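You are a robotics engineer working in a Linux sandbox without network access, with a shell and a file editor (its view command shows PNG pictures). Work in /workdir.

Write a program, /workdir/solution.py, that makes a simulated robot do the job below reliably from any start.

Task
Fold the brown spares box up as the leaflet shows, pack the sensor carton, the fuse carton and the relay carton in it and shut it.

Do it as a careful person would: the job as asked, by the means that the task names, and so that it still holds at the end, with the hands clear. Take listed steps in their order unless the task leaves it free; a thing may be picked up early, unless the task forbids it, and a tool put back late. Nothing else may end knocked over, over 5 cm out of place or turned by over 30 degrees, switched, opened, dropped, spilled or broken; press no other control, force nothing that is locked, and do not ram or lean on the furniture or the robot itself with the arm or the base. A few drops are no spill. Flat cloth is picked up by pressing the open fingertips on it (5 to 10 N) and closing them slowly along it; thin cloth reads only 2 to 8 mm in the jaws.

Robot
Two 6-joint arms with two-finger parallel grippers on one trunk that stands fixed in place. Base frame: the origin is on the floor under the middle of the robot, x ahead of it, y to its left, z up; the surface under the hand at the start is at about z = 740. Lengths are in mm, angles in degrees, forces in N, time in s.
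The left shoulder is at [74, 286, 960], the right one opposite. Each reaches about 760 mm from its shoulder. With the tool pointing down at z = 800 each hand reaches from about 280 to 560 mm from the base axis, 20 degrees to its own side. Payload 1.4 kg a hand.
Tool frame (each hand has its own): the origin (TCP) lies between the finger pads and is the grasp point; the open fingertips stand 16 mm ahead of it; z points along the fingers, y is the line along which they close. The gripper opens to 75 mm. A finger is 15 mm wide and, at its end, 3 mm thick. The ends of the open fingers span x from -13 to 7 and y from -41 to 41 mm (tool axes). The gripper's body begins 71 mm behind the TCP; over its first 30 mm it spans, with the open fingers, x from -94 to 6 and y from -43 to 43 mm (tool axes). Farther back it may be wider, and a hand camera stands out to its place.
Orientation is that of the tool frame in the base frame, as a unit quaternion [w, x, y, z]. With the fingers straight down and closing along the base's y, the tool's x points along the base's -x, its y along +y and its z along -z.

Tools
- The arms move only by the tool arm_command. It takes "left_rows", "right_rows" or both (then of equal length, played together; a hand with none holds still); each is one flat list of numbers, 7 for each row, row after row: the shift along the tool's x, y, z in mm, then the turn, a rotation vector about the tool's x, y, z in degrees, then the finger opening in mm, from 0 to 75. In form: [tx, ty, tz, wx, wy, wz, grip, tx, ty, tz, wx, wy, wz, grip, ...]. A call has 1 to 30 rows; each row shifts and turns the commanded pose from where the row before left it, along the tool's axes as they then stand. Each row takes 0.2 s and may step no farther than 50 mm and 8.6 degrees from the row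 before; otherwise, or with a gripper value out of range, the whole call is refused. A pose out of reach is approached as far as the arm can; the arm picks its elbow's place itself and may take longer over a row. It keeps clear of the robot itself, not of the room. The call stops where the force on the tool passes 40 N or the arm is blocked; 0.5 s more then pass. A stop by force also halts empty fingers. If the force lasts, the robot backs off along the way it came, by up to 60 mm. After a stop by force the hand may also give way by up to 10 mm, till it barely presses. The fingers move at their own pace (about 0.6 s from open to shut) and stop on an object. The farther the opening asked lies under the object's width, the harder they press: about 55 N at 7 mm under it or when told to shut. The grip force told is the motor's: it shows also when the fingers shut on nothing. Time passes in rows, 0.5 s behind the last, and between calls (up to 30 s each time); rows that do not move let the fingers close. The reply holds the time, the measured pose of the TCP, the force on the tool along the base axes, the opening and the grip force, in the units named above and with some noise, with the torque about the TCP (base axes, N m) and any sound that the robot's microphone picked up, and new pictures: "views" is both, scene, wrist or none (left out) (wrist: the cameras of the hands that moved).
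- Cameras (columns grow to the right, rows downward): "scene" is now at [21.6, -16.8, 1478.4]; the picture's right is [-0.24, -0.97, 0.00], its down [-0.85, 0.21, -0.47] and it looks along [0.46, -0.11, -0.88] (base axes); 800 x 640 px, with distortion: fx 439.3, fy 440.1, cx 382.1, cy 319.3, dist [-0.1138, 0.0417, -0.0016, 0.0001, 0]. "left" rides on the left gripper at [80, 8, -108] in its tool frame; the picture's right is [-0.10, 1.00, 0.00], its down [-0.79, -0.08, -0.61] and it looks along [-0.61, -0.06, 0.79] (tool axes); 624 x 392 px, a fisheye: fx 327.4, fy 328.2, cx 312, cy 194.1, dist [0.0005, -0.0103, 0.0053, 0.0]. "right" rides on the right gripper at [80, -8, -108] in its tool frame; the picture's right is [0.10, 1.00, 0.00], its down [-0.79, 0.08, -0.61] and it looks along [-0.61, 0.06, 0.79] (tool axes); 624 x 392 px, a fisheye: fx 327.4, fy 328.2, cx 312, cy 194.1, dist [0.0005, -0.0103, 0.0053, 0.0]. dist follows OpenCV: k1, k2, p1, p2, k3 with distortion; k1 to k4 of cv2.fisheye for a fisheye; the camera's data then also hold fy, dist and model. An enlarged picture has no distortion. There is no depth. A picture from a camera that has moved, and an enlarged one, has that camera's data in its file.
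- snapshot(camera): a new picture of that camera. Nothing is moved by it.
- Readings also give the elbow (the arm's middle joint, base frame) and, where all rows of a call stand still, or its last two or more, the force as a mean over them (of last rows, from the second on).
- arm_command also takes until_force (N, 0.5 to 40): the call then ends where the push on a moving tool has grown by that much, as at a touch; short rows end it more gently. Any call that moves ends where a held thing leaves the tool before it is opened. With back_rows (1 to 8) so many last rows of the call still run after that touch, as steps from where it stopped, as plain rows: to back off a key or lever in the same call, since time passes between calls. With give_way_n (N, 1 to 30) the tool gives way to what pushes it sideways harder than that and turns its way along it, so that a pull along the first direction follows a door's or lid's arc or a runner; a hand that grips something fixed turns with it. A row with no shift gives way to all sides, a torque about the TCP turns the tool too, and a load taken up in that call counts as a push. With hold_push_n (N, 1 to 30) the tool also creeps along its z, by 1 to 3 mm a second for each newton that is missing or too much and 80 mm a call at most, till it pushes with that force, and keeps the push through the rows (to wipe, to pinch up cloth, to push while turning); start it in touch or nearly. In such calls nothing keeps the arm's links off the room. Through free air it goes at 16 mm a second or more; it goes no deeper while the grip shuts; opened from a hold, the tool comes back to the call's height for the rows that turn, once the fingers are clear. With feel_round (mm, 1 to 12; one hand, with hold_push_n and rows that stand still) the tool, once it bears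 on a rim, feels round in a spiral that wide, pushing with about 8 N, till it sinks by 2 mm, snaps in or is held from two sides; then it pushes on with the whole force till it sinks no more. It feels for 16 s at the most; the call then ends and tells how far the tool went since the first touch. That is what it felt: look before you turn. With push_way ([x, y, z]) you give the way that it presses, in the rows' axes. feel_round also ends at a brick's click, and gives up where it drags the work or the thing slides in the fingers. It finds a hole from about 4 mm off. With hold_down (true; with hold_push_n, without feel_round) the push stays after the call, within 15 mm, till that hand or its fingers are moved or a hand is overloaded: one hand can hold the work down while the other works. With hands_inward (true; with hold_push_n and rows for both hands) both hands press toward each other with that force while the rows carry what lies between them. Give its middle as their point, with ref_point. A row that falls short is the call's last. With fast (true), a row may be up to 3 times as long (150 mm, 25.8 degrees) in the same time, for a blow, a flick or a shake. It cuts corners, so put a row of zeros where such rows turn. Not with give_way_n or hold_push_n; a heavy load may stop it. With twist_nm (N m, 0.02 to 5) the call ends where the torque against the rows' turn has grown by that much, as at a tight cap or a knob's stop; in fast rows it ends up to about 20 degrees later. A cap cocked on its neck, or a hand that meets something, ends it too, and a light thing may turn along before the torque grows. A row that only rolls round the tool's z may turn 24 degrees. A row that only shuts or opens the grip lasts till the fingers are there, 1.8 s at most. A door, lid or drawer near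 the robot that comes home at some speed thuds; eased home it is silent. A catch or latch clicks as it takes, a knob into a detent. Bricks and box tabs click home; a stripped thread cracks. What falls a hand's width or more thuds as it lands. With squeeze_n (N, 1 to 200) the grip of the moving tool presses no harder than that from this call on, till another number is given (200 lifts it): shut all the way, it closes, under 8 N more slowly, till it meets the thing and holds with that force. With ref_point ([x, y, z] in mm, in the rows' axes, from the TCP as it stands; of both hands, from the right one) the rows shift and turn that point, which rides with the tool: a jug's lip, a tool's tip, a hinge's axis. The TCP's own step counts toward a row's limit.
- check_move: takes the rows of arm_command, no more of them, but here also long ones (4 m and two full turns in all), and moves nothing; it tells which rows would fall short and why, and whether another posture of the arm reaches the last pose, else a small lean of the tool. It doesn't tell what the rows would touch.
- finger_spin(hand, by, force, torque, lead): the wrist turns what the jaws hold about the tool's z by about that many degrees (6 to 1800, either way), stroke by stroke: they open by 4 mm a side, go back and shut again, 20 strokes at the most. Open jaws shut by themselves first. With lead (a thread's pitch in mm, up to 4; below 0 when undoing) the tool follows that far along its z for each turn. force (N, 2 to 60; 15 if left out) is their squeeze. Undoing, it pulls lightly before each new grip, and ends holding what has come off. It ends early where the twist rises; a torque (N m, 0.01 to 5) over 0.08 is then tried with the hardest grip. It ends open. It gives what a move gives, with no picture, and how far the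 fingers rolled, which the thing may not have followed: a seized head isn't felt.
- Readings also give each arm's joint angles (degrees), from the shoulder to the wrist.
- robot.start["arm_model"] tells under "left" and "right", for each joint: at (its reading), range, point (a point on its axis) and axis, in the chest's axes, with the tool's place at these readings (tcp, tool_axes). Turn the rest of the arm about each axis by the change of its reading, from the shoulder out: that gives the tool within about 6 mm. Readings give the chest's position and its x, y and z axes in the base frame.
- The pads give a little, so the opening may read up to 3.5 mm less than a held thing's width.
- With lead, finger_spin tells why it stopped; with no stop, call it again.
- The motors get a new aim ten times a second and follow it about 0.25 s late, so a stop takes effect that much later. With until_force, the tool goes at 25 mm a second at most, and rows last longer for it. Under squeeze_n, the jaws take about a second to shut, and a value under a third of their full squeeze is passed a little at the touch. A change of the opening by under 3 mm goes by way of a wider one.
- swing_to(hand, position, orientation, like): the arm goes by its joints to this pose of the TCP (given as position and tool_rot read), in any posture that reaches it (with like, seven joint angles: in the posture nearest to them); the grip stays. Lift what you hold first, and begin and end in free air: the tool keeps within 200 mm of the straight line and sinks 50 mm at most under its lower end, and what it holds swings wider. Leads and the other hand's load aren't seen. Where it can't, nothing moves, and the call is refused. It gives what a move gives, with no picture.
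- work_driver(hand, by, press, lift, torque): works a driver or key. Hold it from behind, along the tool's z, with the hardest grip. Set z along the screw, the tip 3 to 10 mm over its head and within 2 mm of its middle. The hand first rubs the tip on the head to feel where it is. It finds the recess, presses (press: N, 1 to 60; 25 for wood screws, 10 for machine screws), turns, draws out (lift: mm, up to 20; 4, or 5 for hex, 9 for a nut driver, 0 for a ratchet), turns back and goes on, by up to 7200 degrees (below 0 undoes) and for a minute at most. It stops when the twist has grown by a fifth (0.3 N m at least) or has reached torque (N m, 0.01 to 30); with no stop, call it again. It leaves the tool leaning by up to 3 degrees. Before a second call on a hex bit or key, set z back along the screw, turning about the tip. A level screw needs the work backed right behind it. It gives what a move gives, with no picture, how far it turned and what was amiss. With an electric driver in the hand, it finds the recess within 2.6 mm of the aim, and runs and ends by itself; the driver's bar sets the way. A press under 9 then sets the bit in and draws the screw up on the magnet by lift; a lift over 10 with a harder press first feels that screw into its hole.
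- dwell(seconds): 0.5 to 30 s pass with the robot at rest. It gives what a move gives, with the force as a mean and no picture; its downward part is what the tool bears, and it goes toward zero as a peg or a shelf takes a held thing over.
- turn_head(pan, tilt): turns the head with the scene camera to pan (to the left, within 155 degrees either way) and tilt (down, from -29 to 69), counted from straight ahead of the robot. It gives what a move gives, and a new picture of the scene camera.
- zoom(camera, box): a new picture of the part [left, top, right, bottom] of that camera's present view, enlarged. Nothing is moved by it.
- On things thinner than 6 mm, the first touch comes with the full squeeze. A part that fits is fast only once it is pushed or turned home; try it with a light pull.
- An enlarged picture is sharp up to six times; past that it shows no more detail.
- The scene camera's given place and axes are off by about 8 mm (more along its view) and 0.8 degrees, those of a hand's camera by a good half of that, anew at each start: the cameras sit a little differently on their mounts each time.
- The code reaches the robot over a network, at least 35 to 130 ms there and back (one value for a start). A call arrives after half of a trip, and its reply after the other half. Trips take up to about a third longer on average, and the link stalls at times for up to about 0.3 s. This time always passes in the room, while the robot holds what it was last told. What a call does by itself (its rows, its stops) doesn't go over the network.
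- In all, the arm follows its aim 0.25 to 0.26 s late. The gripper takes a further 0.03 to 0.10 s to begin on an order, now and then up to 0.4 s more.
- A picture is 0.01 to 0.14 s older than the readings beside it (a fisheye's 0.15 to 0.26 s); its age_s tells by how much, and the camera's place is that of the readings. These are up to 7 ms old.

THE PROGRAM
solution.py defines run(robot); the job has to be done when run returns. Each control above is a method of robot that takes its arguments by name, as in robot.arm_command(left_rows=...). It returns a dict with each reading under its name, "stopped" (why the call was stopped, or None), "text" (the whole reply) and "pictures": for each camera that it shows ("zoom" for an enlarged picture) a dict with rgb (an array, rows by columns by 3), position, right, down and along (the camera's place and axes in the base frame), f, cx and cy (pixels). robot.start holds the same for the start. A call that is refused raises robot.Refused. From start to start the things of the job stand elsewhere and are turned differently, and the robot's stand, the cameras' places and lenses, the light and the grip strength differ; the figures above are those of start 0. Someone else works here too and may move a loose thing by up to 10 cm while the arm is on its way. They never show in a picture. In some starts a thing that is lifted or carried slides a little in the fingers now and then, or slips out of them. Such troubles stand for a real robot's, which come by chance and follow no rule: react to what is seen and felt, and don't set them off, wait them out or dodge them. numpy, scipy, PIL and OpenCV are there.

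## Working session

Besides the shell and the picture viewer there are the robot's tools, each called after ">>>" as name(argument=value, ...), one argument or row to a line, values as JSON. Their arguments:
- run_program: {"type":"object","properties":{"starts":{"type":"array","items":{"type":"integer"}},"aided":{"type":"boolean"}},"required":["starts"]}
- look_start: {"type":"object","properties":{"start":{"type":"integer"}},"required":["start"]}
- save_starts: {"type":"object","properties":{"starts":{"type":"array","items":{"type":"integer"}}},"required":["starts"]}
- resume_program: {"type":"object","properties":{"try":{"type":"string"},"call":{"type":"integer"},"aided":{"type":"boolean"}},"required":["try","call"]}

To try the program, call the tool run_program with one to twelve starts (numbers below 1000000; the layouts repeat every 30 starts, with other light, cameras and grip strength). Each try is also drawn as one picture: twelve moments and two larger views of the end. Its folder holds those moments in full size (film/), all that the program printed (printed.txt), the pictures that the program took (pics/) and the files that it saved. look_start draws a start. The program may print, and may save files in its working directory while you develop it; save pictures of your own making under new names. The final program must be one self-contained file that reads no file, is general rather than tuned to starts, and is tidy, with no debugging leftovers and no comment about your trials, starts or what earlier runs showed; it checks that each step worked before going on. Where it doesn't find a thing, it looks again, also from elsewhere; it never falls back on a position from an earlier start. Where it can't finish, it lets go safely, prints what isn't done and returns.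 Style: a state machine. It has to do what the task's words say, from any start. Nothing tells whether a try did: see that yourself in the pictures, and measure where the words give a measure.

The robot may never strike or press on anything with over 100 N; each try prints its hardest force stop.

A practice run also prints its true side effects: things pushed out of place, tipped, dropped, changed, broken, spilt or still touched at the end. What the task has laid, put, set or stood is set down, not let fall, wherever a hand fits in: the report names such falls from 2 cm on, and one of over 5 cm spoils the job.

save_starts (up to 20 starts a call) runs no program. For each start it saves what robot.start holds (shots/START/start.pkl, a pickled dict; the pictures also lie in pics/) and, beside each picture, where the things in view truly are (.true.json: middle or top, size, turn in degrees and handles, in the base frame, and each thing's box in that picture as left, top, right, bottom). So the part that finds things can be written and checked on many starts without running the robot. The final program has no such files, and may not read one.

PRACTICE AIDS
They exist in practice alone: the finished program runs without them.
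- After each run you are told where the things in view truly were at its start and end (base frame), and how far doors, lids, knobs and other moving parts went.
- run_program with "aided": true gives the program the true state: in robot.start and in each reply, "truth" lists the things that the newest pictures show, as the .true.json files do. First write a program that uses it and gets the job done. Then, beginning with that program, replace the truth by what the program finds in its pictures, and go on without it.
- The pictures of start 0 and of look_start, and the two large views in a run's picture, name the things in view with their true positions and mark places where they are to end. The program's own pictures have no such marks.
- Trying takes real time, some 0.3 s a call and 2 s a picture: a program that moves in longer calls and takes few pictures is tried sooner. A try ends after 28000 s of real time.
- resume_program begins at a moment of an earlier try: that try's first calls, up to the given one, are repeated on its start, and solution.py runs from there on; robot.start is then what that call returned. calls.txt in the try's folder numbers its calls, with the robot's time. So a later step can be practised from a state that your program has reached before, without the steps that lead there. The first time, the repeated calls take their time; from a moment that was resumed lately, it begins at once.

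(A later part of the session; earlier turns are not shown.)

```bash
cd /workdir && cat p5.py
```

```text
# ------------------------------------------------------------ folding moves
# Each is written for the right hand leading, in the box frame unless it says otherwise.

HOLDER = pointing(90, 28, 0)
BACKSTOP = pointing(90, 20, 180)
BLANK_MIDDLE = 58 * Y
ROLLED = {'front': 90, 'top': 90, 'inner': 90,
          **{key: 90 for side in SIDES for key in (('side', side), ('ear', side, FRONT))}}


def press(point, axes, force, top):
    """Come down on a point from `top` above it and press on it."""
    return ([Way(point + z * Z, axes) for z in (top, 14, 8, 3, 0)]
            + [Way(point, axes, 0, -push * Z) for push in (min(4, force), force)])


def lift_off(point, axes, top):
    return [Way(point, axes), Way(point + top * Z, axes)]


def pinch(point, axes, shut=0):
    """Come down astride a wall and grip it."""
    return ([Way(point + z * Z, axes, 40) for z in (70, 25, 0)]
            + [STILL, Way(point, axes, 20), Way(point, axes, shut), STILL])


def unpinch(point, axes, shut=0, top=70):
    return [Way(point, axes, shut), STILL, Way(point, axes, shut + 30), STILL,
            Way(point + top * Z, axes, shut + 30)]


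def through(keys, steps):
    """Rows of numbers that run through the keys, changing by less than `steps` each."""
    keys = np.array(keys, float)
    return [row for start, end in zip(keys, keys[1:])
            for row in np.linspace(start, end, int(np.abs((end - start) / steps).max()) + 2)[1:]]


def plan_slide(scene, goal):
    """The blank's frames on a way to `goal` that keeps clear of other things,
    as far as one stroke of the hands can turn it."""
    start, angle = scene.box.place, wrap(goal[2] - scene.box['yaw'])
    first, last = (apply(on_table(place), BLANK_MIDDLE) for place in (start, goal))
    room = scene.room([carton_solid(*item) for item in scene.cartons.items()])

    def frames(detour, end=1.0, count=16):
        return [on_table((*(first + (last - first) * part + 4 * part * (1 - part) * detour)[:2],
                          start[2] + angle * part)) @ frame(origin=-BLANK_MIDDLE)
                for part in np.linspace(0, end, count)]

    def cost(detour):
        lacks = [max(0, 25 - least(room, apply(step, EDGE_POINTS)),
                     scene.front + 80 - apply(step, BLANK_MIDDLE)[0]) for step in frames(detour)]
        return 2 * sum(lacks) + np.linalg.norm(detour)

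    detour = min((np.array([x, y, 0]) for x in range(-80, 41, 20) for y in range(-80, 81, 20)), key=cost)
    share = 1 / max(1, abs(angle) / 100)
    length = np.linalg.norm(last - first) + 3 * np.linalg.norm(detour)
    return frames(detour, share, 3 + int(share * max(length / 12, abs(angle) / 5))), angle * share


def slide_blank(hands, scene, goal):
    """Drag the flat blank toward `goal` with a fingertip of each hand; returns where to."""
    steps, angle = plan_slide(scene, goal)
    along = np.clip(apply(np.linalg.inv(steps[len(steps) // 2]), (420, 0, TABLE))[1], -25, 15)
    across = steps[0][:3, :3].T @ heading(-90 - angle / 2)
    drag = np.interp(abs(angle), [5, 30], [4.5, 6])
    down, slide, up = {}, {}, {}
    for side in SIDES:
        axes = pointing(0, 15, 40 * side)
        track = [apply(step, along * Y + 110 * side * across + CARD * Z) for step in steps]
        ways = [(end - start) / (np.linalg.norm(end - start) + 0.2) for start, end in zip(track, track[1:])]
        down[side] = press(track[0], axes, 9, 70)
        slide[side] = [Way(point + 12 * way, axes, 0, drag * way - 9 * Z) for point, way in zip(track[1:], ways)]
        up[side] = [Way(track[-1], axes, 0, -9 * Z)] + lift_off(track[-1], axes, 60)
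    for paths in (down, slide, up):
        hands.follow(paths)
    return (*steps[-1][:2, 3], scene.box['yaw'] + angle)


def view_blank(hands, box, attempt):
    """Pictures of the flat blank from both hands in two working postures."""
    replies = []
    for point, axes in (((136, 88, 40), pointing(85, 14, 135)), ((110, 7, 40), pointing(90, 33, 180))):
        path = [Way(point + (z + 12 * attempt) * Z, axes, 75) for z in (45, 15, 0)]
        hands.both(path + [STILL, STILL], box.frame, views='wrist')
        replies.append(hands.reply)
    return replies


def crease_by_edge(hands, scene, side, grip, lean, force):
    """Hold the other side flat and raise the whole blank by friction on this side's edge."""
    play = hands.player(scene.box.frame, side)
    hold, axes = np.array([-120, 35, CARD]), turn(Y, lean) @ turn(X, 2) @ pointing(90)

    def pad(x, z, inward=0, down=0):
        return touching((x, 35, z), axes, grip, -grip / 2 * Y, (-inward, 0, -down))

    def arc(angle, push=force, radius=237):
        (cos, sin), lift = cos_sin(angle), min(angle / 5, 2)
        return pad(radius * cos - HALF_WIDTH, radius * sin, push * cos + lift * sin, push * sin - lift * cos)

    play([pad(SIDE_EDGE + 14, z) for z in (40, 15, 8, 3, 0)]
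         + [pad(SIDE_EDGE + x, 0, push, 6) for x, push in
            ((13, 0), (9, 1), (4, 2), (0, 3), (-3, 8), (-4, 12), (-4, force))],
         [Way(hold + z * Z, HOLDER) for z in (37, 12, 0)]
         + [Way(hold, HOLDER, 0, (push, 0, -26)) for push in (0, 5)])
    play([pad(SIDE_EDGE - 4, 0, force, down) for down in span(6, 0, 1)]
         + [arc(angle) for angle in [*span(0, 3, 0.5), *span(3, 17, 0.8), *span(17, 42, 1)]])
    raised = scene.is_tilted(side)
    descent = [arc(angle) for angle in span(42, 4, 2)] + [arc(3, 6), arc(3, 0, 250)] if raised else []
    play(descent + [pad(SIDE_EDGE + 10, 60)], [STILL] * (len(descent) - 2) + lift_off(hold, HOLDER, 40))
    return raised


def crease_from_below(hands, scene, side):
    """Hold the other side flat and raise the whole blank with a finger under this side."""
    play = hands.player(scene.box.frame, side)
    hold, axes = np.array([-120, 35, CARD]), pointing(90, 35, 180)

    def arc(angle):
        cos, sin = cos_sin(angle)
        return Way((226 * cos - HALF_WIDTH, 35, 226 * sin), axes)

    play(press((155, 35, 0), axes, 4, 30), press(hold, HOLDER, 20, 30))
    play([Way((x, 35, 0), axes, 0, -4 * Z) for x in span(155, 124, 5)]
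         + [arc(angle) for angle in [0, *span(0, 6, 1), *span(6, 42, 2.5)]])
    raised = scene.is_tilted(side)
    descent = [arc(angle) for angle in span(42, 3, 4)]
    play(descent + [Way((150, 35, 8), axes), Way((160, 35, 40), axes)],
         [STILL] * len(descent) + lift_off(hold, HOLDER, 40))
    return raised


def raise_side(hands, box, side):
    """Slip a finger under a side and bend it so far over that it springs back upright."""
    play = hands.player(box.frame, side)
    hold, flat = np.array([-15, 10, CARD]), pointing(90, 50, 180)

    def arc(angle, inward, onward):
        cos, sin = cos_sin(angle)
        return Way((HALF_WIDTH + 29 * cos + 3 * sin, 10, max(0, 1.5 + 29 * sin - 3 * cos)),
                   pointing(90, np.interp(angle, [20, 100], [50, 33]), 180), 0,
                   (-inward * cos - onward * sin, 0, onward * cos - inward * sin))

    play(press((155, 10, 0), flat, 3, 40), press(hold, HOLDER, 25, 60))
    play([Way((x, 10, 0), flat, 0, -3 * Z) for x in span(155, 132, 4)]
         + [Way((132, 10, 0), flat, 0, (-push, 0, -2)) for push in span(0, 5, 1)]
         + [arc(angle, np.interp(angle, [20, 70], [5, 0]), np.interp(angle, [4, 25], [0, 6]))
            for angle in span(0, 70, 4)])
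    play([arc(angle, 0, np.interp(angle, [90, 160], [7, 20])) for angle in span(70, 160, 6)])
    hands.wait(6)
    play([arc(angle, 0, np.interp(angle, [90, 160], [0, 11])) for angle in span(160, 70, 14)]
         + [Way((130, 10, 70), None)])
    play(helper=lift_off(hold, HOLDER, 70))


def fold_ears(hands, box, side, ends, attempt):
    """Sweep ears inward with a rising fingertip, far enough that they stay square."""
    play = hands.player(box.frame, side)
    hold = np.array([-35, 20, CARD])
    play([Way((135, 60, 80), pointing(85, 14, 135))], press(hold, HOLDER, 22, 70))
    for end in ends:
        axes, spot, top = ((pointing(85, 14, 135), 5 * X, 156) if end == BACK
                           else (pointing(225, 4, 135), -4 * X, 152))

        def arc(angle, z=None):
            (cos, sin), radius = cos_sin(angle), np.interp(angle, [0, 150], [38, 31])
            point = (105 - radius * sin + 5 * cos, end * (68.2 + radius * cos + 5 * sin),
                     z or np.interp(angle, [40, 150], [10, 25]))
            return touching(point, axes, 0, spot)

        start, top = min(box['ear', side, end] - 25, 30), top + 4 * attempt
        play([arc(start, 65), arc(start, 30), arc(start)]
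             + [arc(angle) for angle in span(start, top, 9)] + [STILL] * 8)
        play([arc(angle) for angle in span(top, 60, 18)] + [arc(60, 65)])
    play([Way((130, 0, 90), pointing(120))], lift_off(hold, HOLDER, 70))


def crease_wall(hands, box, end, angle, goal):
    """Hold the front or back wall flat, tip the tray over it by a side, and set it at `goal`."""
    play = hands.player(box.frame)
    wall, axes = np.array([HALF_WIDTH, 9 - 9 * end, 18]), pointing(90, 8 + 16 * end)
    hold, holder = np.array([-15, 94 * end - 3, CARD]), turn(X, 2 + 6 * end) @ pointing(0, 36)

    def tipped(by):
        return carried(Way(wall, axes, 0, -Z * min(by / 4, 5) * (end == BACK)),
                       about(np.array([0, HALF_DEPTH * end, CARD / 2]), -end * X, by))

    play(pinch(wall, axes), press(hold, holder, 24, 70))
    play([tipped(by) for by in span(0, angle, 3)] + [STILL] * 5)
    play(helper=lift_off(hold, holder, 20) + [Way((-70, 110 * end, 40), holder),
                                              Way((-140, 120 * end, 90), pointing(50, 20, 0))])
    play([tipped(by) for by in span(angle, 0, 4)])
    hands.follow({RIGHT: unpinch(wall, axes)}, on_table(goal))


def square_sides(hands, box, attempt):
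    """Nudge both sides inward past upright."""
    axes, inner = pointing(90, 25, 180), 100 - 3 * attempt
    hands.both([Way((128, -25, 75), axes)] + [Way((x, -25, 28), axes) for x in span(130, inner, 5)]
               + [Way((inner, -25, 28), axes, 0, -push * X) for push in span(0, 4, 1)] + [STILL] * 8
               + [Way((125, -25, z), axes) for z in (28, 80)], box.frame)


def roll_front(hands, box, goal):
    """Push the front wall up, roll the inner wall over the ears with the opening
    jaws, squeeze the two together and set the box at `goal`."""
    play = hands.player(box.frame)
    hold, holder = np.array([-35, 12, CARD]), pointing(90, 28, 10)
    axes, wall = turn(Y, 18) @ pointing(180, 2, 90), np.array([35, -68, 14])
    low = np.clip(84 * cos_sin(box['front'])[1] - 19, 3, 18)

    def path(*keys):
        return [touching((35, y, z), axes, grip, -grip / 2 * Y, (0, onward, -down))
                for y, z, grip, onward, down in through(keys, 3.5)]

    play([Way((35, -166, z), axes) for z in (90, low)], press(hold, holder, 22, 70))
    play(path((-166, low, 0, 0, 0), (-140, low + 2, 0, 0, 0), (-128, 28, 0, 2, 0), (-112, 43, 0, 3, 0),
              (-95, 56, 0, 3, 0), (-73, 65, 0, 3, 0)))
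    play(path((-73, 67, 0, 3, 0), (-63, 68, 12, 8, 1), (-54, 66, 24, 9, 4), (-45, 60, 36, 7, 8),
              (-40, 52, 48, 3, 11), (-39, 44, 48, 0, 12)))
    play(path((-39, 44, 48, 0, 12), (-41, 36, 48, -2, 12), (-46, 28, 48, -4, 13)),
         [Way(hold, holder, 0, -push * Z) for push in (19, 15)])
    play(path((-46, 28, 48, -4, 13), (-50, 21, 40, -5, 14), (-54, 15, 26, -5, 14)))
    play(path((-54, 15, 26, -5, 14), (-63, 14, 10, 0, 6)) + [Way(wall, axes, 0, -6 * Z)] * 4)
    play(helper=lift_off(hold, holder, 70) + [Way((-150, 20, 90), holder)])
    hands.follow({RIGHT: [Way(wall, axes)] + unpinch(wall, axes, 6)}, on_table(goal))


def seat_tabs(hands, box, attempt):
    """Press on top of the front wall so that its tabs snap into the floor; if
    that has failed, first squeeze the inner wall into line."""
    x = (0, 0, 50, -50)[attempt % 4]
    if attempt:
        wall, axes = np.array([x, -68, 10]), pointing(180, 12)
        hands.follow({RIGHT: pinch(wall, axes) + [STILL] * 4 + unpinch(wall, axes, 6)}, box.frame)
    point, axes = np.array([x, -69, WALL_TOP]), pointing(90, 10, 180)
    hands.follow({RIGHT: press(point, axes, 25, 50) + [STILL] * 6 + lift_off(point, axes, 50)}, box.frame)


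def bend_lid_tab(play, y, hold_x, pitch, strength):
    """Hold the lid down and bend the tab whose hinge lies at x = 97 up and over."""
    hold, holder = np.array([hold_x, y - 8, CARD]), turn(X, pitch / 2) @ pointing(90, 44, 0)

    def finger(x, z, lean=52, inward=0, up=0):
        axes = turn(X, np.interp(lean, [-25, 30], [pitch, 5])) @ pointing(90, lean, 180)
        return Way((x, y, z), axes, 0, strength * np.array([-inward, 0, up]))

    def path(*keys):
        return [finger(*row) for row in through(keys, [3, 3, 6, 1, 1.5])]

    play([finger(150, 80), finger(150, 20)] + [finger(x, 9) for x in span(150, 112, 8)]
         + [finger(111, z) for z in (6, 3, 0)] + [finger(111, 0, 52, 2, -3)],
         [Way(hold + z * Z, holder) for z in (90, 60)])
    play(helper=[Way(hold + z * Z, holder, 0, -push * Z) for z, push in (
        (42, 0), (33, 0), (25, 0), (19, 2), (13, 5), (7, 8), (3, 11), (0, 14), (0, 18), (0, 22), (0, 28))])
    play(path((111, 0, 52, 2, -3), (113, 7, 52, 5, 4), (111, 15, 50, 8, 5), (106, 17, 42, 10, 3)),
         [Way(hold, holder, 0, (12 * (strength - 1) * part, 0, -28)) for part in span(0, 1, 0.08)])
    play(path((106, 17, 42, 10, 3), (100, 9, 12, 11, 0)) + [STILL] * 4)
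    play([finger(104, 10, 12, 4), finger(135, 15, 12), finger(140, 90, 12)])
    play(helper=[Way(hold + z * Z, holder) for z in (0, 12, 27, 90)] + [Way((-130, y - 60, 100), holder)])


def overfold_tab(hands, play, y, pitch, last, seconds):
    """Stand one finger on the lid and close the other over the raised tab, down to `last`."""
    def jaws(z, grip, lean=-3, inward=0, down=0):
        axes = turn(X, np.interp(lean, [-25, 30], [pitch, 5])) @ pointing(90, lean, 180)
        return touching((51, y, z), axes, grip, grip / 2 * Y, (-inward, 0, -down))

    def closing(grip):
        return jaws(3, grip, np.interp(grip, [26, 34, 42, 52, 68, 75], [-7, -18, -23, -21, -5, -3]),
                    np.interp(grip, [28, 40, 55, 72], [2, 7, 7, 2]), 28)

    play([jaws(z, 75) for z in (95, 50, 40, 30, 22, 16, 11, 7, 3)] + [jaws(3, 75, down=push) for push in (4, 28)])
    play([closing(grip) for grip in span(75, 47, 3.2)])
    play([closing(grip) for grip in span(47, last, 3.2)])
    hands.wait(seconds)
    play([jaws(3, max(last + 4, grip), lean, down=push) for grip, lean, push in ((28, -12, 14), (40, -17, 8), (60, -15, 0))]
         + [jaws(z, 75, -12) for z in (5, 20, 35, 90)])


def carry_by_side(hands, box, goal):
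    """The left hand takes the box by its left side and sets it at `goal`."""
    wall, axes = np.array([-HALF_WIDTH, -15, 18]), turn(X, 8) @ pointing(90)
    hands.follow({LEFT: pinch(wall, axes)}, box.frame)
    hands.follow({LEFT: [Way(wall + 3 * Z, axes)] + unpinch(wall, axes)}, on_table(goal))


def carry_by_front(hands, box, goal):
    """The right hand takes the box by its front wall and slides it to `goal`."""
    wall, axes = np.array([0, -68, 18]), pointing(180, 12)
    hands.follow({RIGHT: [Way(wall + 190 * Z, axes, 40)] + pinch(wall, axes, 2)}, box.frame)
    hands.follow({RIGHT: unpinch(wall, axes, 2, 190)}, on_table(goal))


def sideways(box, shift=0):
    """The box frame turned so that x points toward the lid."""
    return box.frame @ frame(turn(Z, 90), shift * Y)


def lid_point(angle, along, outside, back=None):
    """In the sideways frame, a point by the lid when that has turned by `angle` in all."""
    back = min(angle, 90) if back is None else back
    lid = panel_frames({'back': back, 'lid': angle - back})['lid']
    _, y, z = apply(lid, (0, LID_HINGE + along, CARD / 2 - outside))
    return np.array([y, 0, z])


def raise_lid(hands, box):
    """Lift the lid from below until the back wall stands against the ears."""
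    play = hands.player(sideways(box))
    hold = np.array([-12, -20, CARD])

    def under(angle, push=2.5):
        cos, sin = cos_sin(angle)
        return Way(lid_point(angle, np.interp(angle, [20, 70], [120, 105]), 3),
                   pointing(90, np.interp(angle, [30, 120], [62, 20]), 180), 0,
                   np.array([-sin, 0, cos]) * push * (angle >= 14))

    play([Way(point, under(0).axes) for point in ((290, 0, 90), (285, 0, 22), (260, 0, 18))] + [under(7)],
         press(hold, HOLDER, 24, 80))
    play([under(angle) for angle in span(7, 108, 3)] + [STILL] * 15)
    play([under(angle, 0) for angle in span(108, 50, 8)] + [Way((240, 0, 150), None)])
    play(helper=lift_off(hold, HOLDER, 70))


def lower_lid(hands, box):
    """Hook the gripper's sloping edge behind the lid and bring it down to the front wall."""
    play = hands.player(sideways(box))
    start, backstop = box['back'] + box['lid'], pointing(90, 35, 0)

    def hook(angle, above=0):
        lean = np.interp(angle, [70, 115, 140, 156], [-8, 2, 18, 44])
        cos, sin = cos_sin(min(48 + lean, 180 - angle))
        part = np.interp(angle, [start, max(118, start + 20)], [0, 1])
        edge = lid_point(angle, LID_LENGTH, 2, box['back'] + (90 - box['back']) * part)
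        tip = edge + np.interp(angle, [130, 156], [45, 68]) * np.array([cos, 0, -sin]) + (4, 0, above)
        return Way(tip, pointing(np.interp(angle, [140, 156], [180, 100]), lean, 180), 0,
                   -4 * part * np.array([sin, 0, cos]))

    play([hook(start, 65)], [Way((-100, 0, 70), backstop), Way((-90, 0, 14), backstop)]
         + press((-76, 0, 0), backstop, 18, 14)[2:])
    play([hook(start, above) for above in (30, 10)] + [hook(angle) for angle in span(start, 156, 3)])


def on_lid(angle, along, grip, lean, inward=0, down=2, above=0):
    """The inner fingertip on the lid; the hand leans by `lean` against the lid's normal."""
    point = lid_point(angle, along, 2, 90 - min(inward, 4)) + (TUCK['du'], 0, above + TUCK['dz'])
    return touching(point, pointing(90, lean + angle - 180, 0), grip, -grip / 2 * Y, (inward, 0, -down))


def take_lid_over(hands, box, *hold):
    """The left hand comes down on the lid and the right one leaves it."""
    play = hands.player(sideways(box))
    play(helper=[Way((-82, 0, 2), None), Way((-125, 0, 40), None), Way((-120, 0, 135), pointing(90, 10, 0))]
         + [on_lid(*hold, above=above) for above in span(60, 0, 7)])
    play([Way((45, 0, 85), None), Way((140, -6, 70), BACKSTOP)])


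def pinch_flap(hands, box):
    """Bend a flap that has sprung back too far by closing the jaws on its edge and the lid."""
    def play(*keys):
        hands.follow({LEFT: [on_lid(*row) for row in through(keys, [1, 3, 2.5, 5])] + [STILL] * 4}, sideways(box))

    take_lid_over(hands, box, 157, 102, 75, 32)
    play((157, 102, 75, 32), (157, 85, 67, 31), (157, 85, 52, 47), (157, 85, 42, 60))
    play((157, 85, 42, 60), (157, 88, 55, 46), (157, 90, 75, 32), (158, 92, 75, 7), (159, 125, 75, 7))


def tuck_flap(hands, box, attempt):
    """One finger of the left hand holds the lid and the other steers the flap behind
    the front wall, stopping short of the gap, while the right hand backs the box."""
    play = hands.player(sideways(box))
    stop, force = np.array([70, -6, 0]), TUCK['f'] + attempt

    def steer(*keys):
        rows = through(keys, [1, 3, 3, 3, 1.5, 1.5])
        play([Way(stop, BACKSTOP, 0, (-0.5 * row[4], 0, -24)) for row in rows], [on_lid(*row) for row in rows])

    def tucked(angle):
        return angle, 92, 42, 27, force, 4

    ready = (159, 112, 42, 24, 0, 2)
    if box['flap'] < 52:
        pinch_flap(hands, box)
    else:
        take_lid_over(hands, box, *ready)
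    play([Way(stop + (x, 0, z), BACKSTOP) for x, z in ((50, 40), (26, 10), (16, 6), (8, 5), (0, 4), (0, 0))]
         + [Way(stop, BACKSTOP, 0, -24 * Z)], [on_lid(*ready)])
    angle = 165
    steer(ready, (159, 106, 42, 24, 1, 2), tucked(160), tucked(angle))
    for _ in range(4):
        spare = apply(hands.arms[LEFT].true_pose(hands.reply), 21 * Y)[2] - TABLE - WALL_TOP - TUCK['dz']
        if spare < 5:
            break
        steer(tucked(angle), tucked(angle := angle + (spare - 3) / 2.6))
    steer(tucked(angle), (angle, 98, 56, 23, -4, 4), (angle, 98, 66, 18, 0, 3))
    play([Way(stop + (x, 0, z), BACKSTOP) for x, z in ((0, 0), (8, 4), (50, 60))])
    play(helper=[on_lid(angle, 98, 66, 18, 0, 0, above) for above in (0, 10, 30, 60)])


TUCK = {'p': 36, 'f': 15, 'r': 18, 'a': 95, 'dz': 0, 'dl': 0, 'du': 0}


def lid_press(angle, push, above=0):
    return touching(lid_point(angle, 104, 2) + above * Z, pointing(90, -8, 0), 40, -20 * Y, -push * Z)


def press_lid_home(hands, box):
    """Push down a lid whose flap is already behind the front wall."""
    start = box['back'] + box['lid']
    path = ([lid_press(start, 0, above) for above in (60, 20, 8, 0)]
            + [lid_press(start + (180 - start) * part, 18 * part) for part in span(0, 1, 0.15)] + [STILL] * 4
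            + [lid_press(180, 0, above) for above in (0, 10, 30, 60)])
    hands.follow({LEFT: path}, sideways(box))
```

```bash
cd /workdir && cat p6.py dev.py mk.sh
```

```text
# -------------------------------------------------------- the state machine

class State(Enum):
    SURVEY = 'finding the blank and the cartons'
    CLEAR = 'making room for the work'
    PLACE = 'laying the blank in front of the robot'
    CALIBRATE = 'measuring the hands against the blank'
    CREASE_SIDES = 'creasing the sides'
    RAISE_SIDES = 'raising the sides'
    FOLD_EARS = 'folding the ears in'
    CREASE_FRONT = 'creasing the front wall'
    ROLL_FRONT = 'raising the front wall and rolling it over the ears'
    LOCK_FRONT = 'locking the tabs'
    CREASE_BACK = 'creasing the back wall'
    FOLD_WINGS = "folding the lid's wings"
    FOLD_FLAP = "folding the lid's flap"
    RAISE_BACK = 'raising the back wall and the lid'
    PACK = 'packing the cartons'
    SHUT = 'shutting the lid'
    DONE = 'done'


FLAP_SPOT, SHUTTING_SPOT = np.array([390, 110, -91]), np.array([390, -20, -90])
EDGE_GRIPS = ((70, 8, 15), (70, 8, 15), (0, 12, 17), (0, 12, 17), (70, 6, 17), (70, 10, 13))
LID_LOW = {'back': (0, 36)}
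LID_FREE = {'back': (0, 96), 'lid': (-6, 99)}


def side_hinges(side):
    return {('side', side): (0, 111), **{('ear', side, end): (-81, 120) for end in (BACK, FRONT)}}


class GiveUp(Exception):
    """A step has failed too often."""


class Job:
    """Each state's method returns the next state. It returns None after it has
    acted, so that the same state tests the result."""

    def __init__(self, robot):
        self.hands = Hands(robot)
        self.scene = Scene(robot, self.hands)
        self.state, self.tries = State.SURVEY, Counter()
        self.creased = set()
        self.pending = None

    @property
    def box(self):
        return self.scene.box

    def attempt(self, action, limit):
        """Count a try at an action; returns how many went before."""
        self.tries[action] += 1
        if self.tries[action] > limit:
            raise GiveUp
        return self.tries[action] - 1

    def expect(self, hinges=None, place=None, angles=None):
        """Note what the coming move should change, for the look that follows it."""
        box = self.box.changed(angles or {})
        box = box if place is None else box.moved(place)
        self.pending = hinges, (box if box != self.box else None)

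    def is_at(self, place, distance, angle):
        offset = self.box.place - place
        return np.hypot(*offset[:2]) < distance and abs(wrap(offset[2])) < angle

    def carry(self, move, goal):
        """Set the box elsewhere, with the hand that is not needed out of its way."""
        self.attempt(('carry', self.state), 5)
        self.expect({'back': (0, 96)}, goal)
        idle = RIGHT if move is carry_by_side else LEFT
        self.hands.player(ROBOT_FRAME, idle)([Way((300, 330, 200), pointing(90, 20, 180))])
        move(self.hands, self.box, goal)

    def survey(self):
        self.scene.survey(self.attempt('survey', 3))
        return State.CLEAR

    def clear(self):
        scene = self.scene
        if self.tries['clear']:
            scene.stand_back()
            view = scene.wide_view()
            scene.box = view.search_box(self.box)
            scene.find_cartons(CARTONS, view)
        names = [name for name, place in scene.cartons.items() if in_the_way(scene, carton_solid(name, place))]
        if not names:
            return State.PLACE
        self.attempt('clear', 12)
        name = min(names, key=lambda name: scene.cartons[name][0])
        move_carton(self.hands, scene, name, parking_place(scene, name), SOLID_HEIGHT)
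        return None

    def place(self):
        goal, slack = self.scene.folding_spot, 1 + self.tries['slide'] / 10
        if self.tries['slide'] and self.is_at(goal, 16 * slack, 5 * slack):
            return State.CALIBRATE
        self.attempt('slide', 10)
        self.expect()
        if not self.is_at(goal, 16, 5):
            self.expect(place=slide_blank(self.hands, self.scene, goal))
        return None

    def calibrate(self):
        before = self.box.place
        replies = view_blank(self.hands, self.box, self.attempt('calibrate', 4))
        self.scene.look()
        if not self.is_at(before, 4, 2):
            return State.PLACE
        return State.CREASE_SIDES if self.scene.calibrate(replies) == len(replies) else None

    def crease_sides(self):
        if len(self.creased) == 2:
            return State.RAISE_SIDES
        if not self.creased and not self.is_at(self.scene.folding_spot, 40, 14):
            return State.PLACE
        self.expect()
        if self.creased:
            self.attempt('crease from below', 4)
            side, = self.creased
            raised = crease_from_below(self.hands, self.scene, side)
        else:
            attempt = self.attempt('crease by edge', 10)
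            side = RIGHT if attempt % 2 else LEFT
            raised = crease_by_edge(self.hands, self.scene, side, *EDGE_GRIPS[attempt % len(EDGE_GRIPS)])
        if raised:
            self.creased.add(-side)
            self.box['side', -side] = 10
        else:
            self.creased.clear()
        return None

    def raise_sides(self):
        for side in SIDES:
            if self.box['side', side] < 78:
                self.attempt(('side', side), 4)
                self.expect(side_hinges(side), angles={
                    ('side', side): 90, ('ear', side, BACK): -35, ('ear', side, FRONT): -35})
                return raise_side(self.hands, self.box, side)
        return State.FOLD_EARS

    def fold_ears(self):
        for side in SIDES:
            ends = [end for end in (BACK, FRONT) if self.box['ear', side, end] < 68]
            if ends:
                self.expect(side_hinges(side), angles={('ear', side, end): 80 for end in ends})
                return fold_ears(self.hands, self.box, side, ends, self.attempt(('ears', side), 4))
        return State.CREASE_FRONT

    def crease_front(self):
        if self.box['front'] > 15:
            return State.ROLL_FRONT
        self.attempt('crease front', 3)
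        goal = self.scene.folding_spot
        self.expect({'front': (0, 45), **side_hinges(RIGHT), **side_hinges(LEFT)}, goal, {'front': 24})
        return crease_wall(self.hands, self.box, FRONT, 60, goal)

    def roll_front(self):
        if self.box['front'] > 80:
            self.box.update(ROLLED)
            return State.LOCK_FRONT
        if min(self.box['side', side] for side in SIDES) < 86 - self.tries['square']:
            self.expect({('side', side): (60, 111) for side in SIDES})
            return square_sides(self.hands, self.box, self.attempt('square', 6))
        self.attempt('roll', 4)
        goal = (max(355, self.scene.front + 80), self.scene.folding_spot[1], 0)
        self.expect(dict.fromkeys(('front', 'top', 'inner'), (0, 93)), goal, ROLLED)
        self.hands.clicks = 0
        return roll_front(self.hands, self.box, goal)

    def lock_front(self):
        if self.box['front'] < 80:
            return State.ROLL_FRONT
        if self.tries['seat'] and self.hands.clicks >= 2:
            return State.CREASE_BACK
        self.expect({'front': (0, 93)})
        return seat_tabs(self.hands, self.box, self.attempt('seat', 6))

    def crease_back(self):
        for side in SIDES:
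            ear = ('ear', side, BACK)
            if self.box[ear] < 85 - self.tries[ear]:
                self.expect({ear: (0, 120), **LID_LOW})
                return fold_ears(self.hands, self.box, side, [BACK], self.attempt(ear, 4))
        if self.box['back'] > 8:
            return State.FOLD_WINGS
        goal = self.scene.wing_spot
        self.expect(LID_LOW, goal, {'back': 14})
        return crease_wall(self.hands, self.box, BACK, 38 + 4 * self.attempt('crease back', 4), goal)

    def fold_wings(self):
        for side in SIDES:
            wing = ('wing', side)
            if self.box[wing] > 86 - self.tries['overfold', side]:
                continue
            if not self.is_at(self.scene.wing_spot, 40, 12):
                return self.carry(carry_by_side, self.scene.wing_spot)
            self.expect({wing: (0, 129), **LID_LOW}, angles={wing: 80})
            play = self.hands.player(self.box.frame, side)
            if self.box[wing] > 36:
                return overfold_tab(self.hands, play, 188, 24, 24, 4 + 4 * self.attempt(('overfold', side), 4))
            self.attempt(wing, 4)
            return bend_lid_tab(play, 188, 10, 24, 1.0)
        return State.FOLD_FLAP

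    def fold_flap(self):
        if not self.is_at(FLAP_SPOT, 35, 10):
            return self.carry(carry_by_side, FLAP_SPOT)
        angle = self.box['flap']
        if angle > 56 or self.tries['overfold flap'] == 3:
            return State.RAISE_BACK
        self.expect({'flap': (0, 111), **LID_LOW}, angles={'flap': 55})
        play = self.hands.player(sideways(self.box, LID_HINGE + LID_LENGTH - LID_HALF_WIDTH))
        if angle > 36:
            return overfold_tab(self.hands, play, -15, 5, 45 - 3 * self.attempt('overfold flap', 3), 3)
        return bend_lid_tab(play, -15, 62, 5, 1.3 + 0.1 * self.attempt('flap', 4))

    def raise_back(self):
        if self.box['back'] + self.box['lid'] > 40:
            return State.PACK
        self.attempt('raise lid', 3)
        self.expect(LID_FREE, angles={'back': 46, 'lid': 10})
        return raise_lid(self.hands, self.box)

    def pack(self):
        names = [name for name in SLOTS if not self.scene.is_packed(name)]
        if not names:
            return State.SHUT
        goal = np.array([385, self.scene.folding_spot[1], 0])
        if not self.is_at(goal, 45, 15):
            return self.carry(carry_by_side if len(names) == len(SLOTS) else carry_by_front, goal)
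        name = names[0]
        self.attempt(('pack', name), 6)
        self.expect()
        self.scene.find_cartons([name])
        slot = apply(self.box.frame, (SLOTS[name], 0, 0))
        return move_carton(self.hands, self.scene, name, (*slot[:2], self.box['yaw']), WALL_TOP + 14)

    def shut(self):
        angle = self.box['back'] + self.box['lid']
        if angle > 177:
            return State.DONE
        if angle > 165:
            self.attempt('press lid', 4)
            self.expect(LID_FREE)
            return press_lid_home(self.hands, self.box)
        if not self.is_at(SHUTTING_SPOT, 35, 10):
            return self.carry(carry_by_front, SHUTTING_SPOT)
        attempt = self.attempt('shut', 4)
        self.expect({**LID_FREE, 'flap': (10, 90)}, angles={'back': 90, 'lid': 90, 'flap': 90})
        lower_lid(self.hands, self.box)
        self.box.update(back=55, lid=45)
        tuck_flap(self.hands, self.box, attempt)
        return self.hands.wait(3)

    def step(self):
        """Look at what the last move has done, then let the present state act."""
        try:
            if self.pending:
                self.scene.look(*self.pending)
                self.pending = None
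            self.state = getattr(self, self.state.name.lower())() or self.state
        except Trouble as trouble:
            print(f'Trouble while {self.state.value}: {trouble}')
            self.recover()
            self.attempt(('trouble', self.state), 6)

    def recover(self):
        for _ in range(3):
            try:
                return self.hands.let_go()
            except Trouble as trouble:
                print(f'Trouble while letting go: {trouble}')
        raise GiveUp

    def run(self):
        try:
            while self.state is not State.DONE:
                self.step()
            print('The box is folded, packed and shut.')
        except GiveUp:
            states = list(State)
            print('Not done:', '; '.join(state.value for state in states[states.index(self.state):-1]))


def run(robot):
    Job(robot).run()


# ---- development harness (not part of the final program)
import pickle as _pk, os as _os, json as _js, traceback as _tb
np.set_printoptions(precision=1,suppress=True,linewidth=200)
_KEYS={'FW':'front','WT':'top','IW':'inner','BW':'back','L':'lid','LF':'flap'}
for _n,_s in(('R',1),('L',-1)): _KEYS.update({_n+'S':('side',_s),_n+'FE':('ear',_s,-1),_n+'BE':('ear',_s,1),_n+'LW':('wing',_s)})
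_CFG=_js.load(open('/workdir/cfg.json'))
def _log(*a): print(*a,file=open('log.txt','a'))
class _Spy:
    def __init__(s,r): s.r=r; s.start=r.start; s.Refused=r.Refused; s.n=0; s.ang={}; s.said={}; s.place=None; s.t=r.start.get('t',0); s.cart={}; s.job=None; s.see(r.start)
    def see(s,r):
        for t in r.get('truth') or []:
            n=t['name'].replace('brown spares box','').strip()
            if n=='': s.place=np.array([*t['centre'][:2],wrap(t['yaw']+90)]); s.tilt=t['tilt']
            elif 'now' in t: s.ang[''.join(w[0] for w in n.split()).upper()]=t['now']
            elif 'carton' in n: s.cart[n[0]]=[int(x) for x in(*t['centre'],wrap(t['yaw']+90,180),t['tilt'])]
    def news(s):
        o=[f'{k}={v:.0f}' for k,v in s.ang.items() if abs(v-s.said.get(k,0))>1.9]+[f'{k}{v}' for k,v in s.cart.items() if v!=s.said.get(k)]
        s.said.update({k:v for k,v in s.ang.items() if abs(v-s.said.get(k,0))>1.9}); s.said.update(s.cart)
        if s.place is not None and str((s.place,s.tilt))!=s.said.get('p'): s.said['p']=str((s.place,s.tilt)); o.append(f'box{s.place.astype(int)} tilt{s.tilt}')
        return ' '.join(o)
    def __getattr__(s,name):
        def call(**k):
            if name=='arm_command' and s.job and s.job.state.name in _CFG.get('watch',{}) and 'views' not in k: k['views']=_CFG['watch'][s.job.state.name]
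            s.n+=1; r=getattr(s.r,name)(**k); s.t=r.get('t',s.t); s.see(r); o=''
            if name=='arm_command' and s.job:
                B=np.linalg.inv(s.job.box.frame)
                for a in s.job.hands.arms.values():
                    if a.name+'_rows' in k:
                        p=a.true_pose(r)[:3,3]; o+=f" {a.name[0]}{apply(B,p).round().astype(int)} e{(B[:3,:3]@(p-a.way.tip)).round().astype(int)} F{(B[:3,:3]@r[a.name+'_force']).round().astype(int)} g{r[a.name+'_grip_width']:.0f}/{r[a.name+'_gripper_force']:.0f}"
                o+=''.join(' !'+l[:200] for l in r['text'].split('\n') if l and not l.startswith(('t:','left_','right_','chest','head','stops so','left joints','right joints')))
            _log(f'  .{s.n} {name[:4]} t{s.t:.0f}',' '.join(o.split()),s.news()); return r
        return call
def run(robot):
    spy=_Spy(robot)
    if robot.start.get('t',1)>0:
        spy.n,start,d=_pk.load(open(_CFG['resume'],'rb')); spy.start=start; job=Job(spy)
        job.state=State[d['state']]; job.tries=Counter({(k[0],State[k[1][6:]]) if isinstance(k,tuple) and str(k[1]).startswith('State.') else k:v for k,v in d['tries'].items()})
        vars(job).update(d['job']); job.pending=d['pending'] and (d['pending'][0],d['pending'][1] and Box(d['pending'][1]))
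        vars(job.hands).update(d['hands']); vars(job.scene).update(d['scene']); job.scene.box=Box(d['box'])
        for k,v in d['views'].items(): setattr(job.scene,k,View(*v))
        for k,a in job.hands.arms.items(): vars(a).update(d['arms'][k]); a.way=Way(*a.way)
        exec(_CFG.get('patch',''))
    else: job=Job(spy)
    spy.job=job; step=job.step; measure=job.scene.measure; attempt=job.attempt; cal=job.scene.calibrate; recover=job.recover
    def _measure(guesses,hinges):
        ok=measure(guesses,hinges); b=job.box
        _log(' look',ok,f'{job.scene.view.agreement(b):.2f}',b.place.round(),'' if spy.place is None else (b.place-spy.place).round(),*[f'{k}={b[v]:.0f}/{spy.ang.get(k,-1):.0f}' for k,v in _KEYS.items() if v in (hinges or {})])
        _pk.dump(([dict(g) for g in guesses],hinges,job.scene.view.camera,dict(b),spy.ang,spy.place),open(f'look_{spy.n:03d}.pkl','wb')); return ok
    def _attempt(a,l): _log('==',job.state.name,a,job.tries[a],f't{spy.t:.0f} ck{spy.ck}'); return attempt(a,l)
    def _cal(r):
        m=cal(r); _log(' cal',m,*[(a.joint_error,a.base_error) for a in job.hands.arms.values()]); return m
    def _recover(): _log('!! TROUBLE',_tb.format_exc().strip().split('\n')[-1][:250]); return recover()
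    def _step():
        sc=job.scene; spy.ck=spy.n
        if sc.overview and _CFG.get('ck',1):
            d=dict(state=job.state.name,tries={(k[0],str(k[1])) if isinstance(k,tuple) and isinstance(k[1],State) else k:v for k,v in job.tries.items()},
              job={k:v for k,v in vars(job).items() if k not in('hands','scene','state','tries','pending') and not callable(v)},pending=job.pending and (job.pending[0],job.pending[1] and dict(job.pending[1])),
              hands={k:({a:b for a,b in v.items() if a!='pictures'} if k=='reply' else v) for k,v in vars(job.hands).items() if k not in('robot','arms')},box=dict(sc.box),
              scene={k:v for k,v in vars(sc).items() if k not in('robot','hands','box','overview','view') and not callable(v)},views={k:({**getattr(sc,k).lens,'rgb':np.uint8(getattr(sc,k).lens['rgb'])},getattr(sc,k).camera) for k in('overview','view')},
              arms={k:{**vars(a),'way':tuple(a.way)} for k,a in job.hands.arms.items()})
            st={**spy.start,'pictures':{k:v for k,v in spy.start['pictures'].items() if k!='scene'}}
            if not _os.path.exists(f'ck_{spy.n}.pkl'): _pk.dump((spy.n,st,d),open(f'ck_{spy.n}.pkl','wb'))
        if job.state.name in _CFG.get('stop',[]) or spy.t>_CFG.get('tmax',1e9): raise GiveUp
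        step()
    job.step=_step; job.scene.measure=_measure; job.attempt=_attempt; job.scene.calibrate=_cal; job.recover=_recover
    job.run()
    print(job.state.name,f't{spy.t:.0f}',{str(k).replace("'",''):v for k,v in job.tries.items() if v>1})
#!/bin/sh
# ./mk.sh -> final solution.py ; ./mk.sh dev -> with harness
cd /workdir; python - "$1" <<'PY'
import sys
s='\n\n\n'.join(open(f'p{i}.py').read().strip('\n') for i in range(1,7))+'\n'
open('final.py','w').write(s)
open('solution.py','w').write(s+(open('dev.py').read() if sys.argv[1]=='dev' else ''))
PY
```

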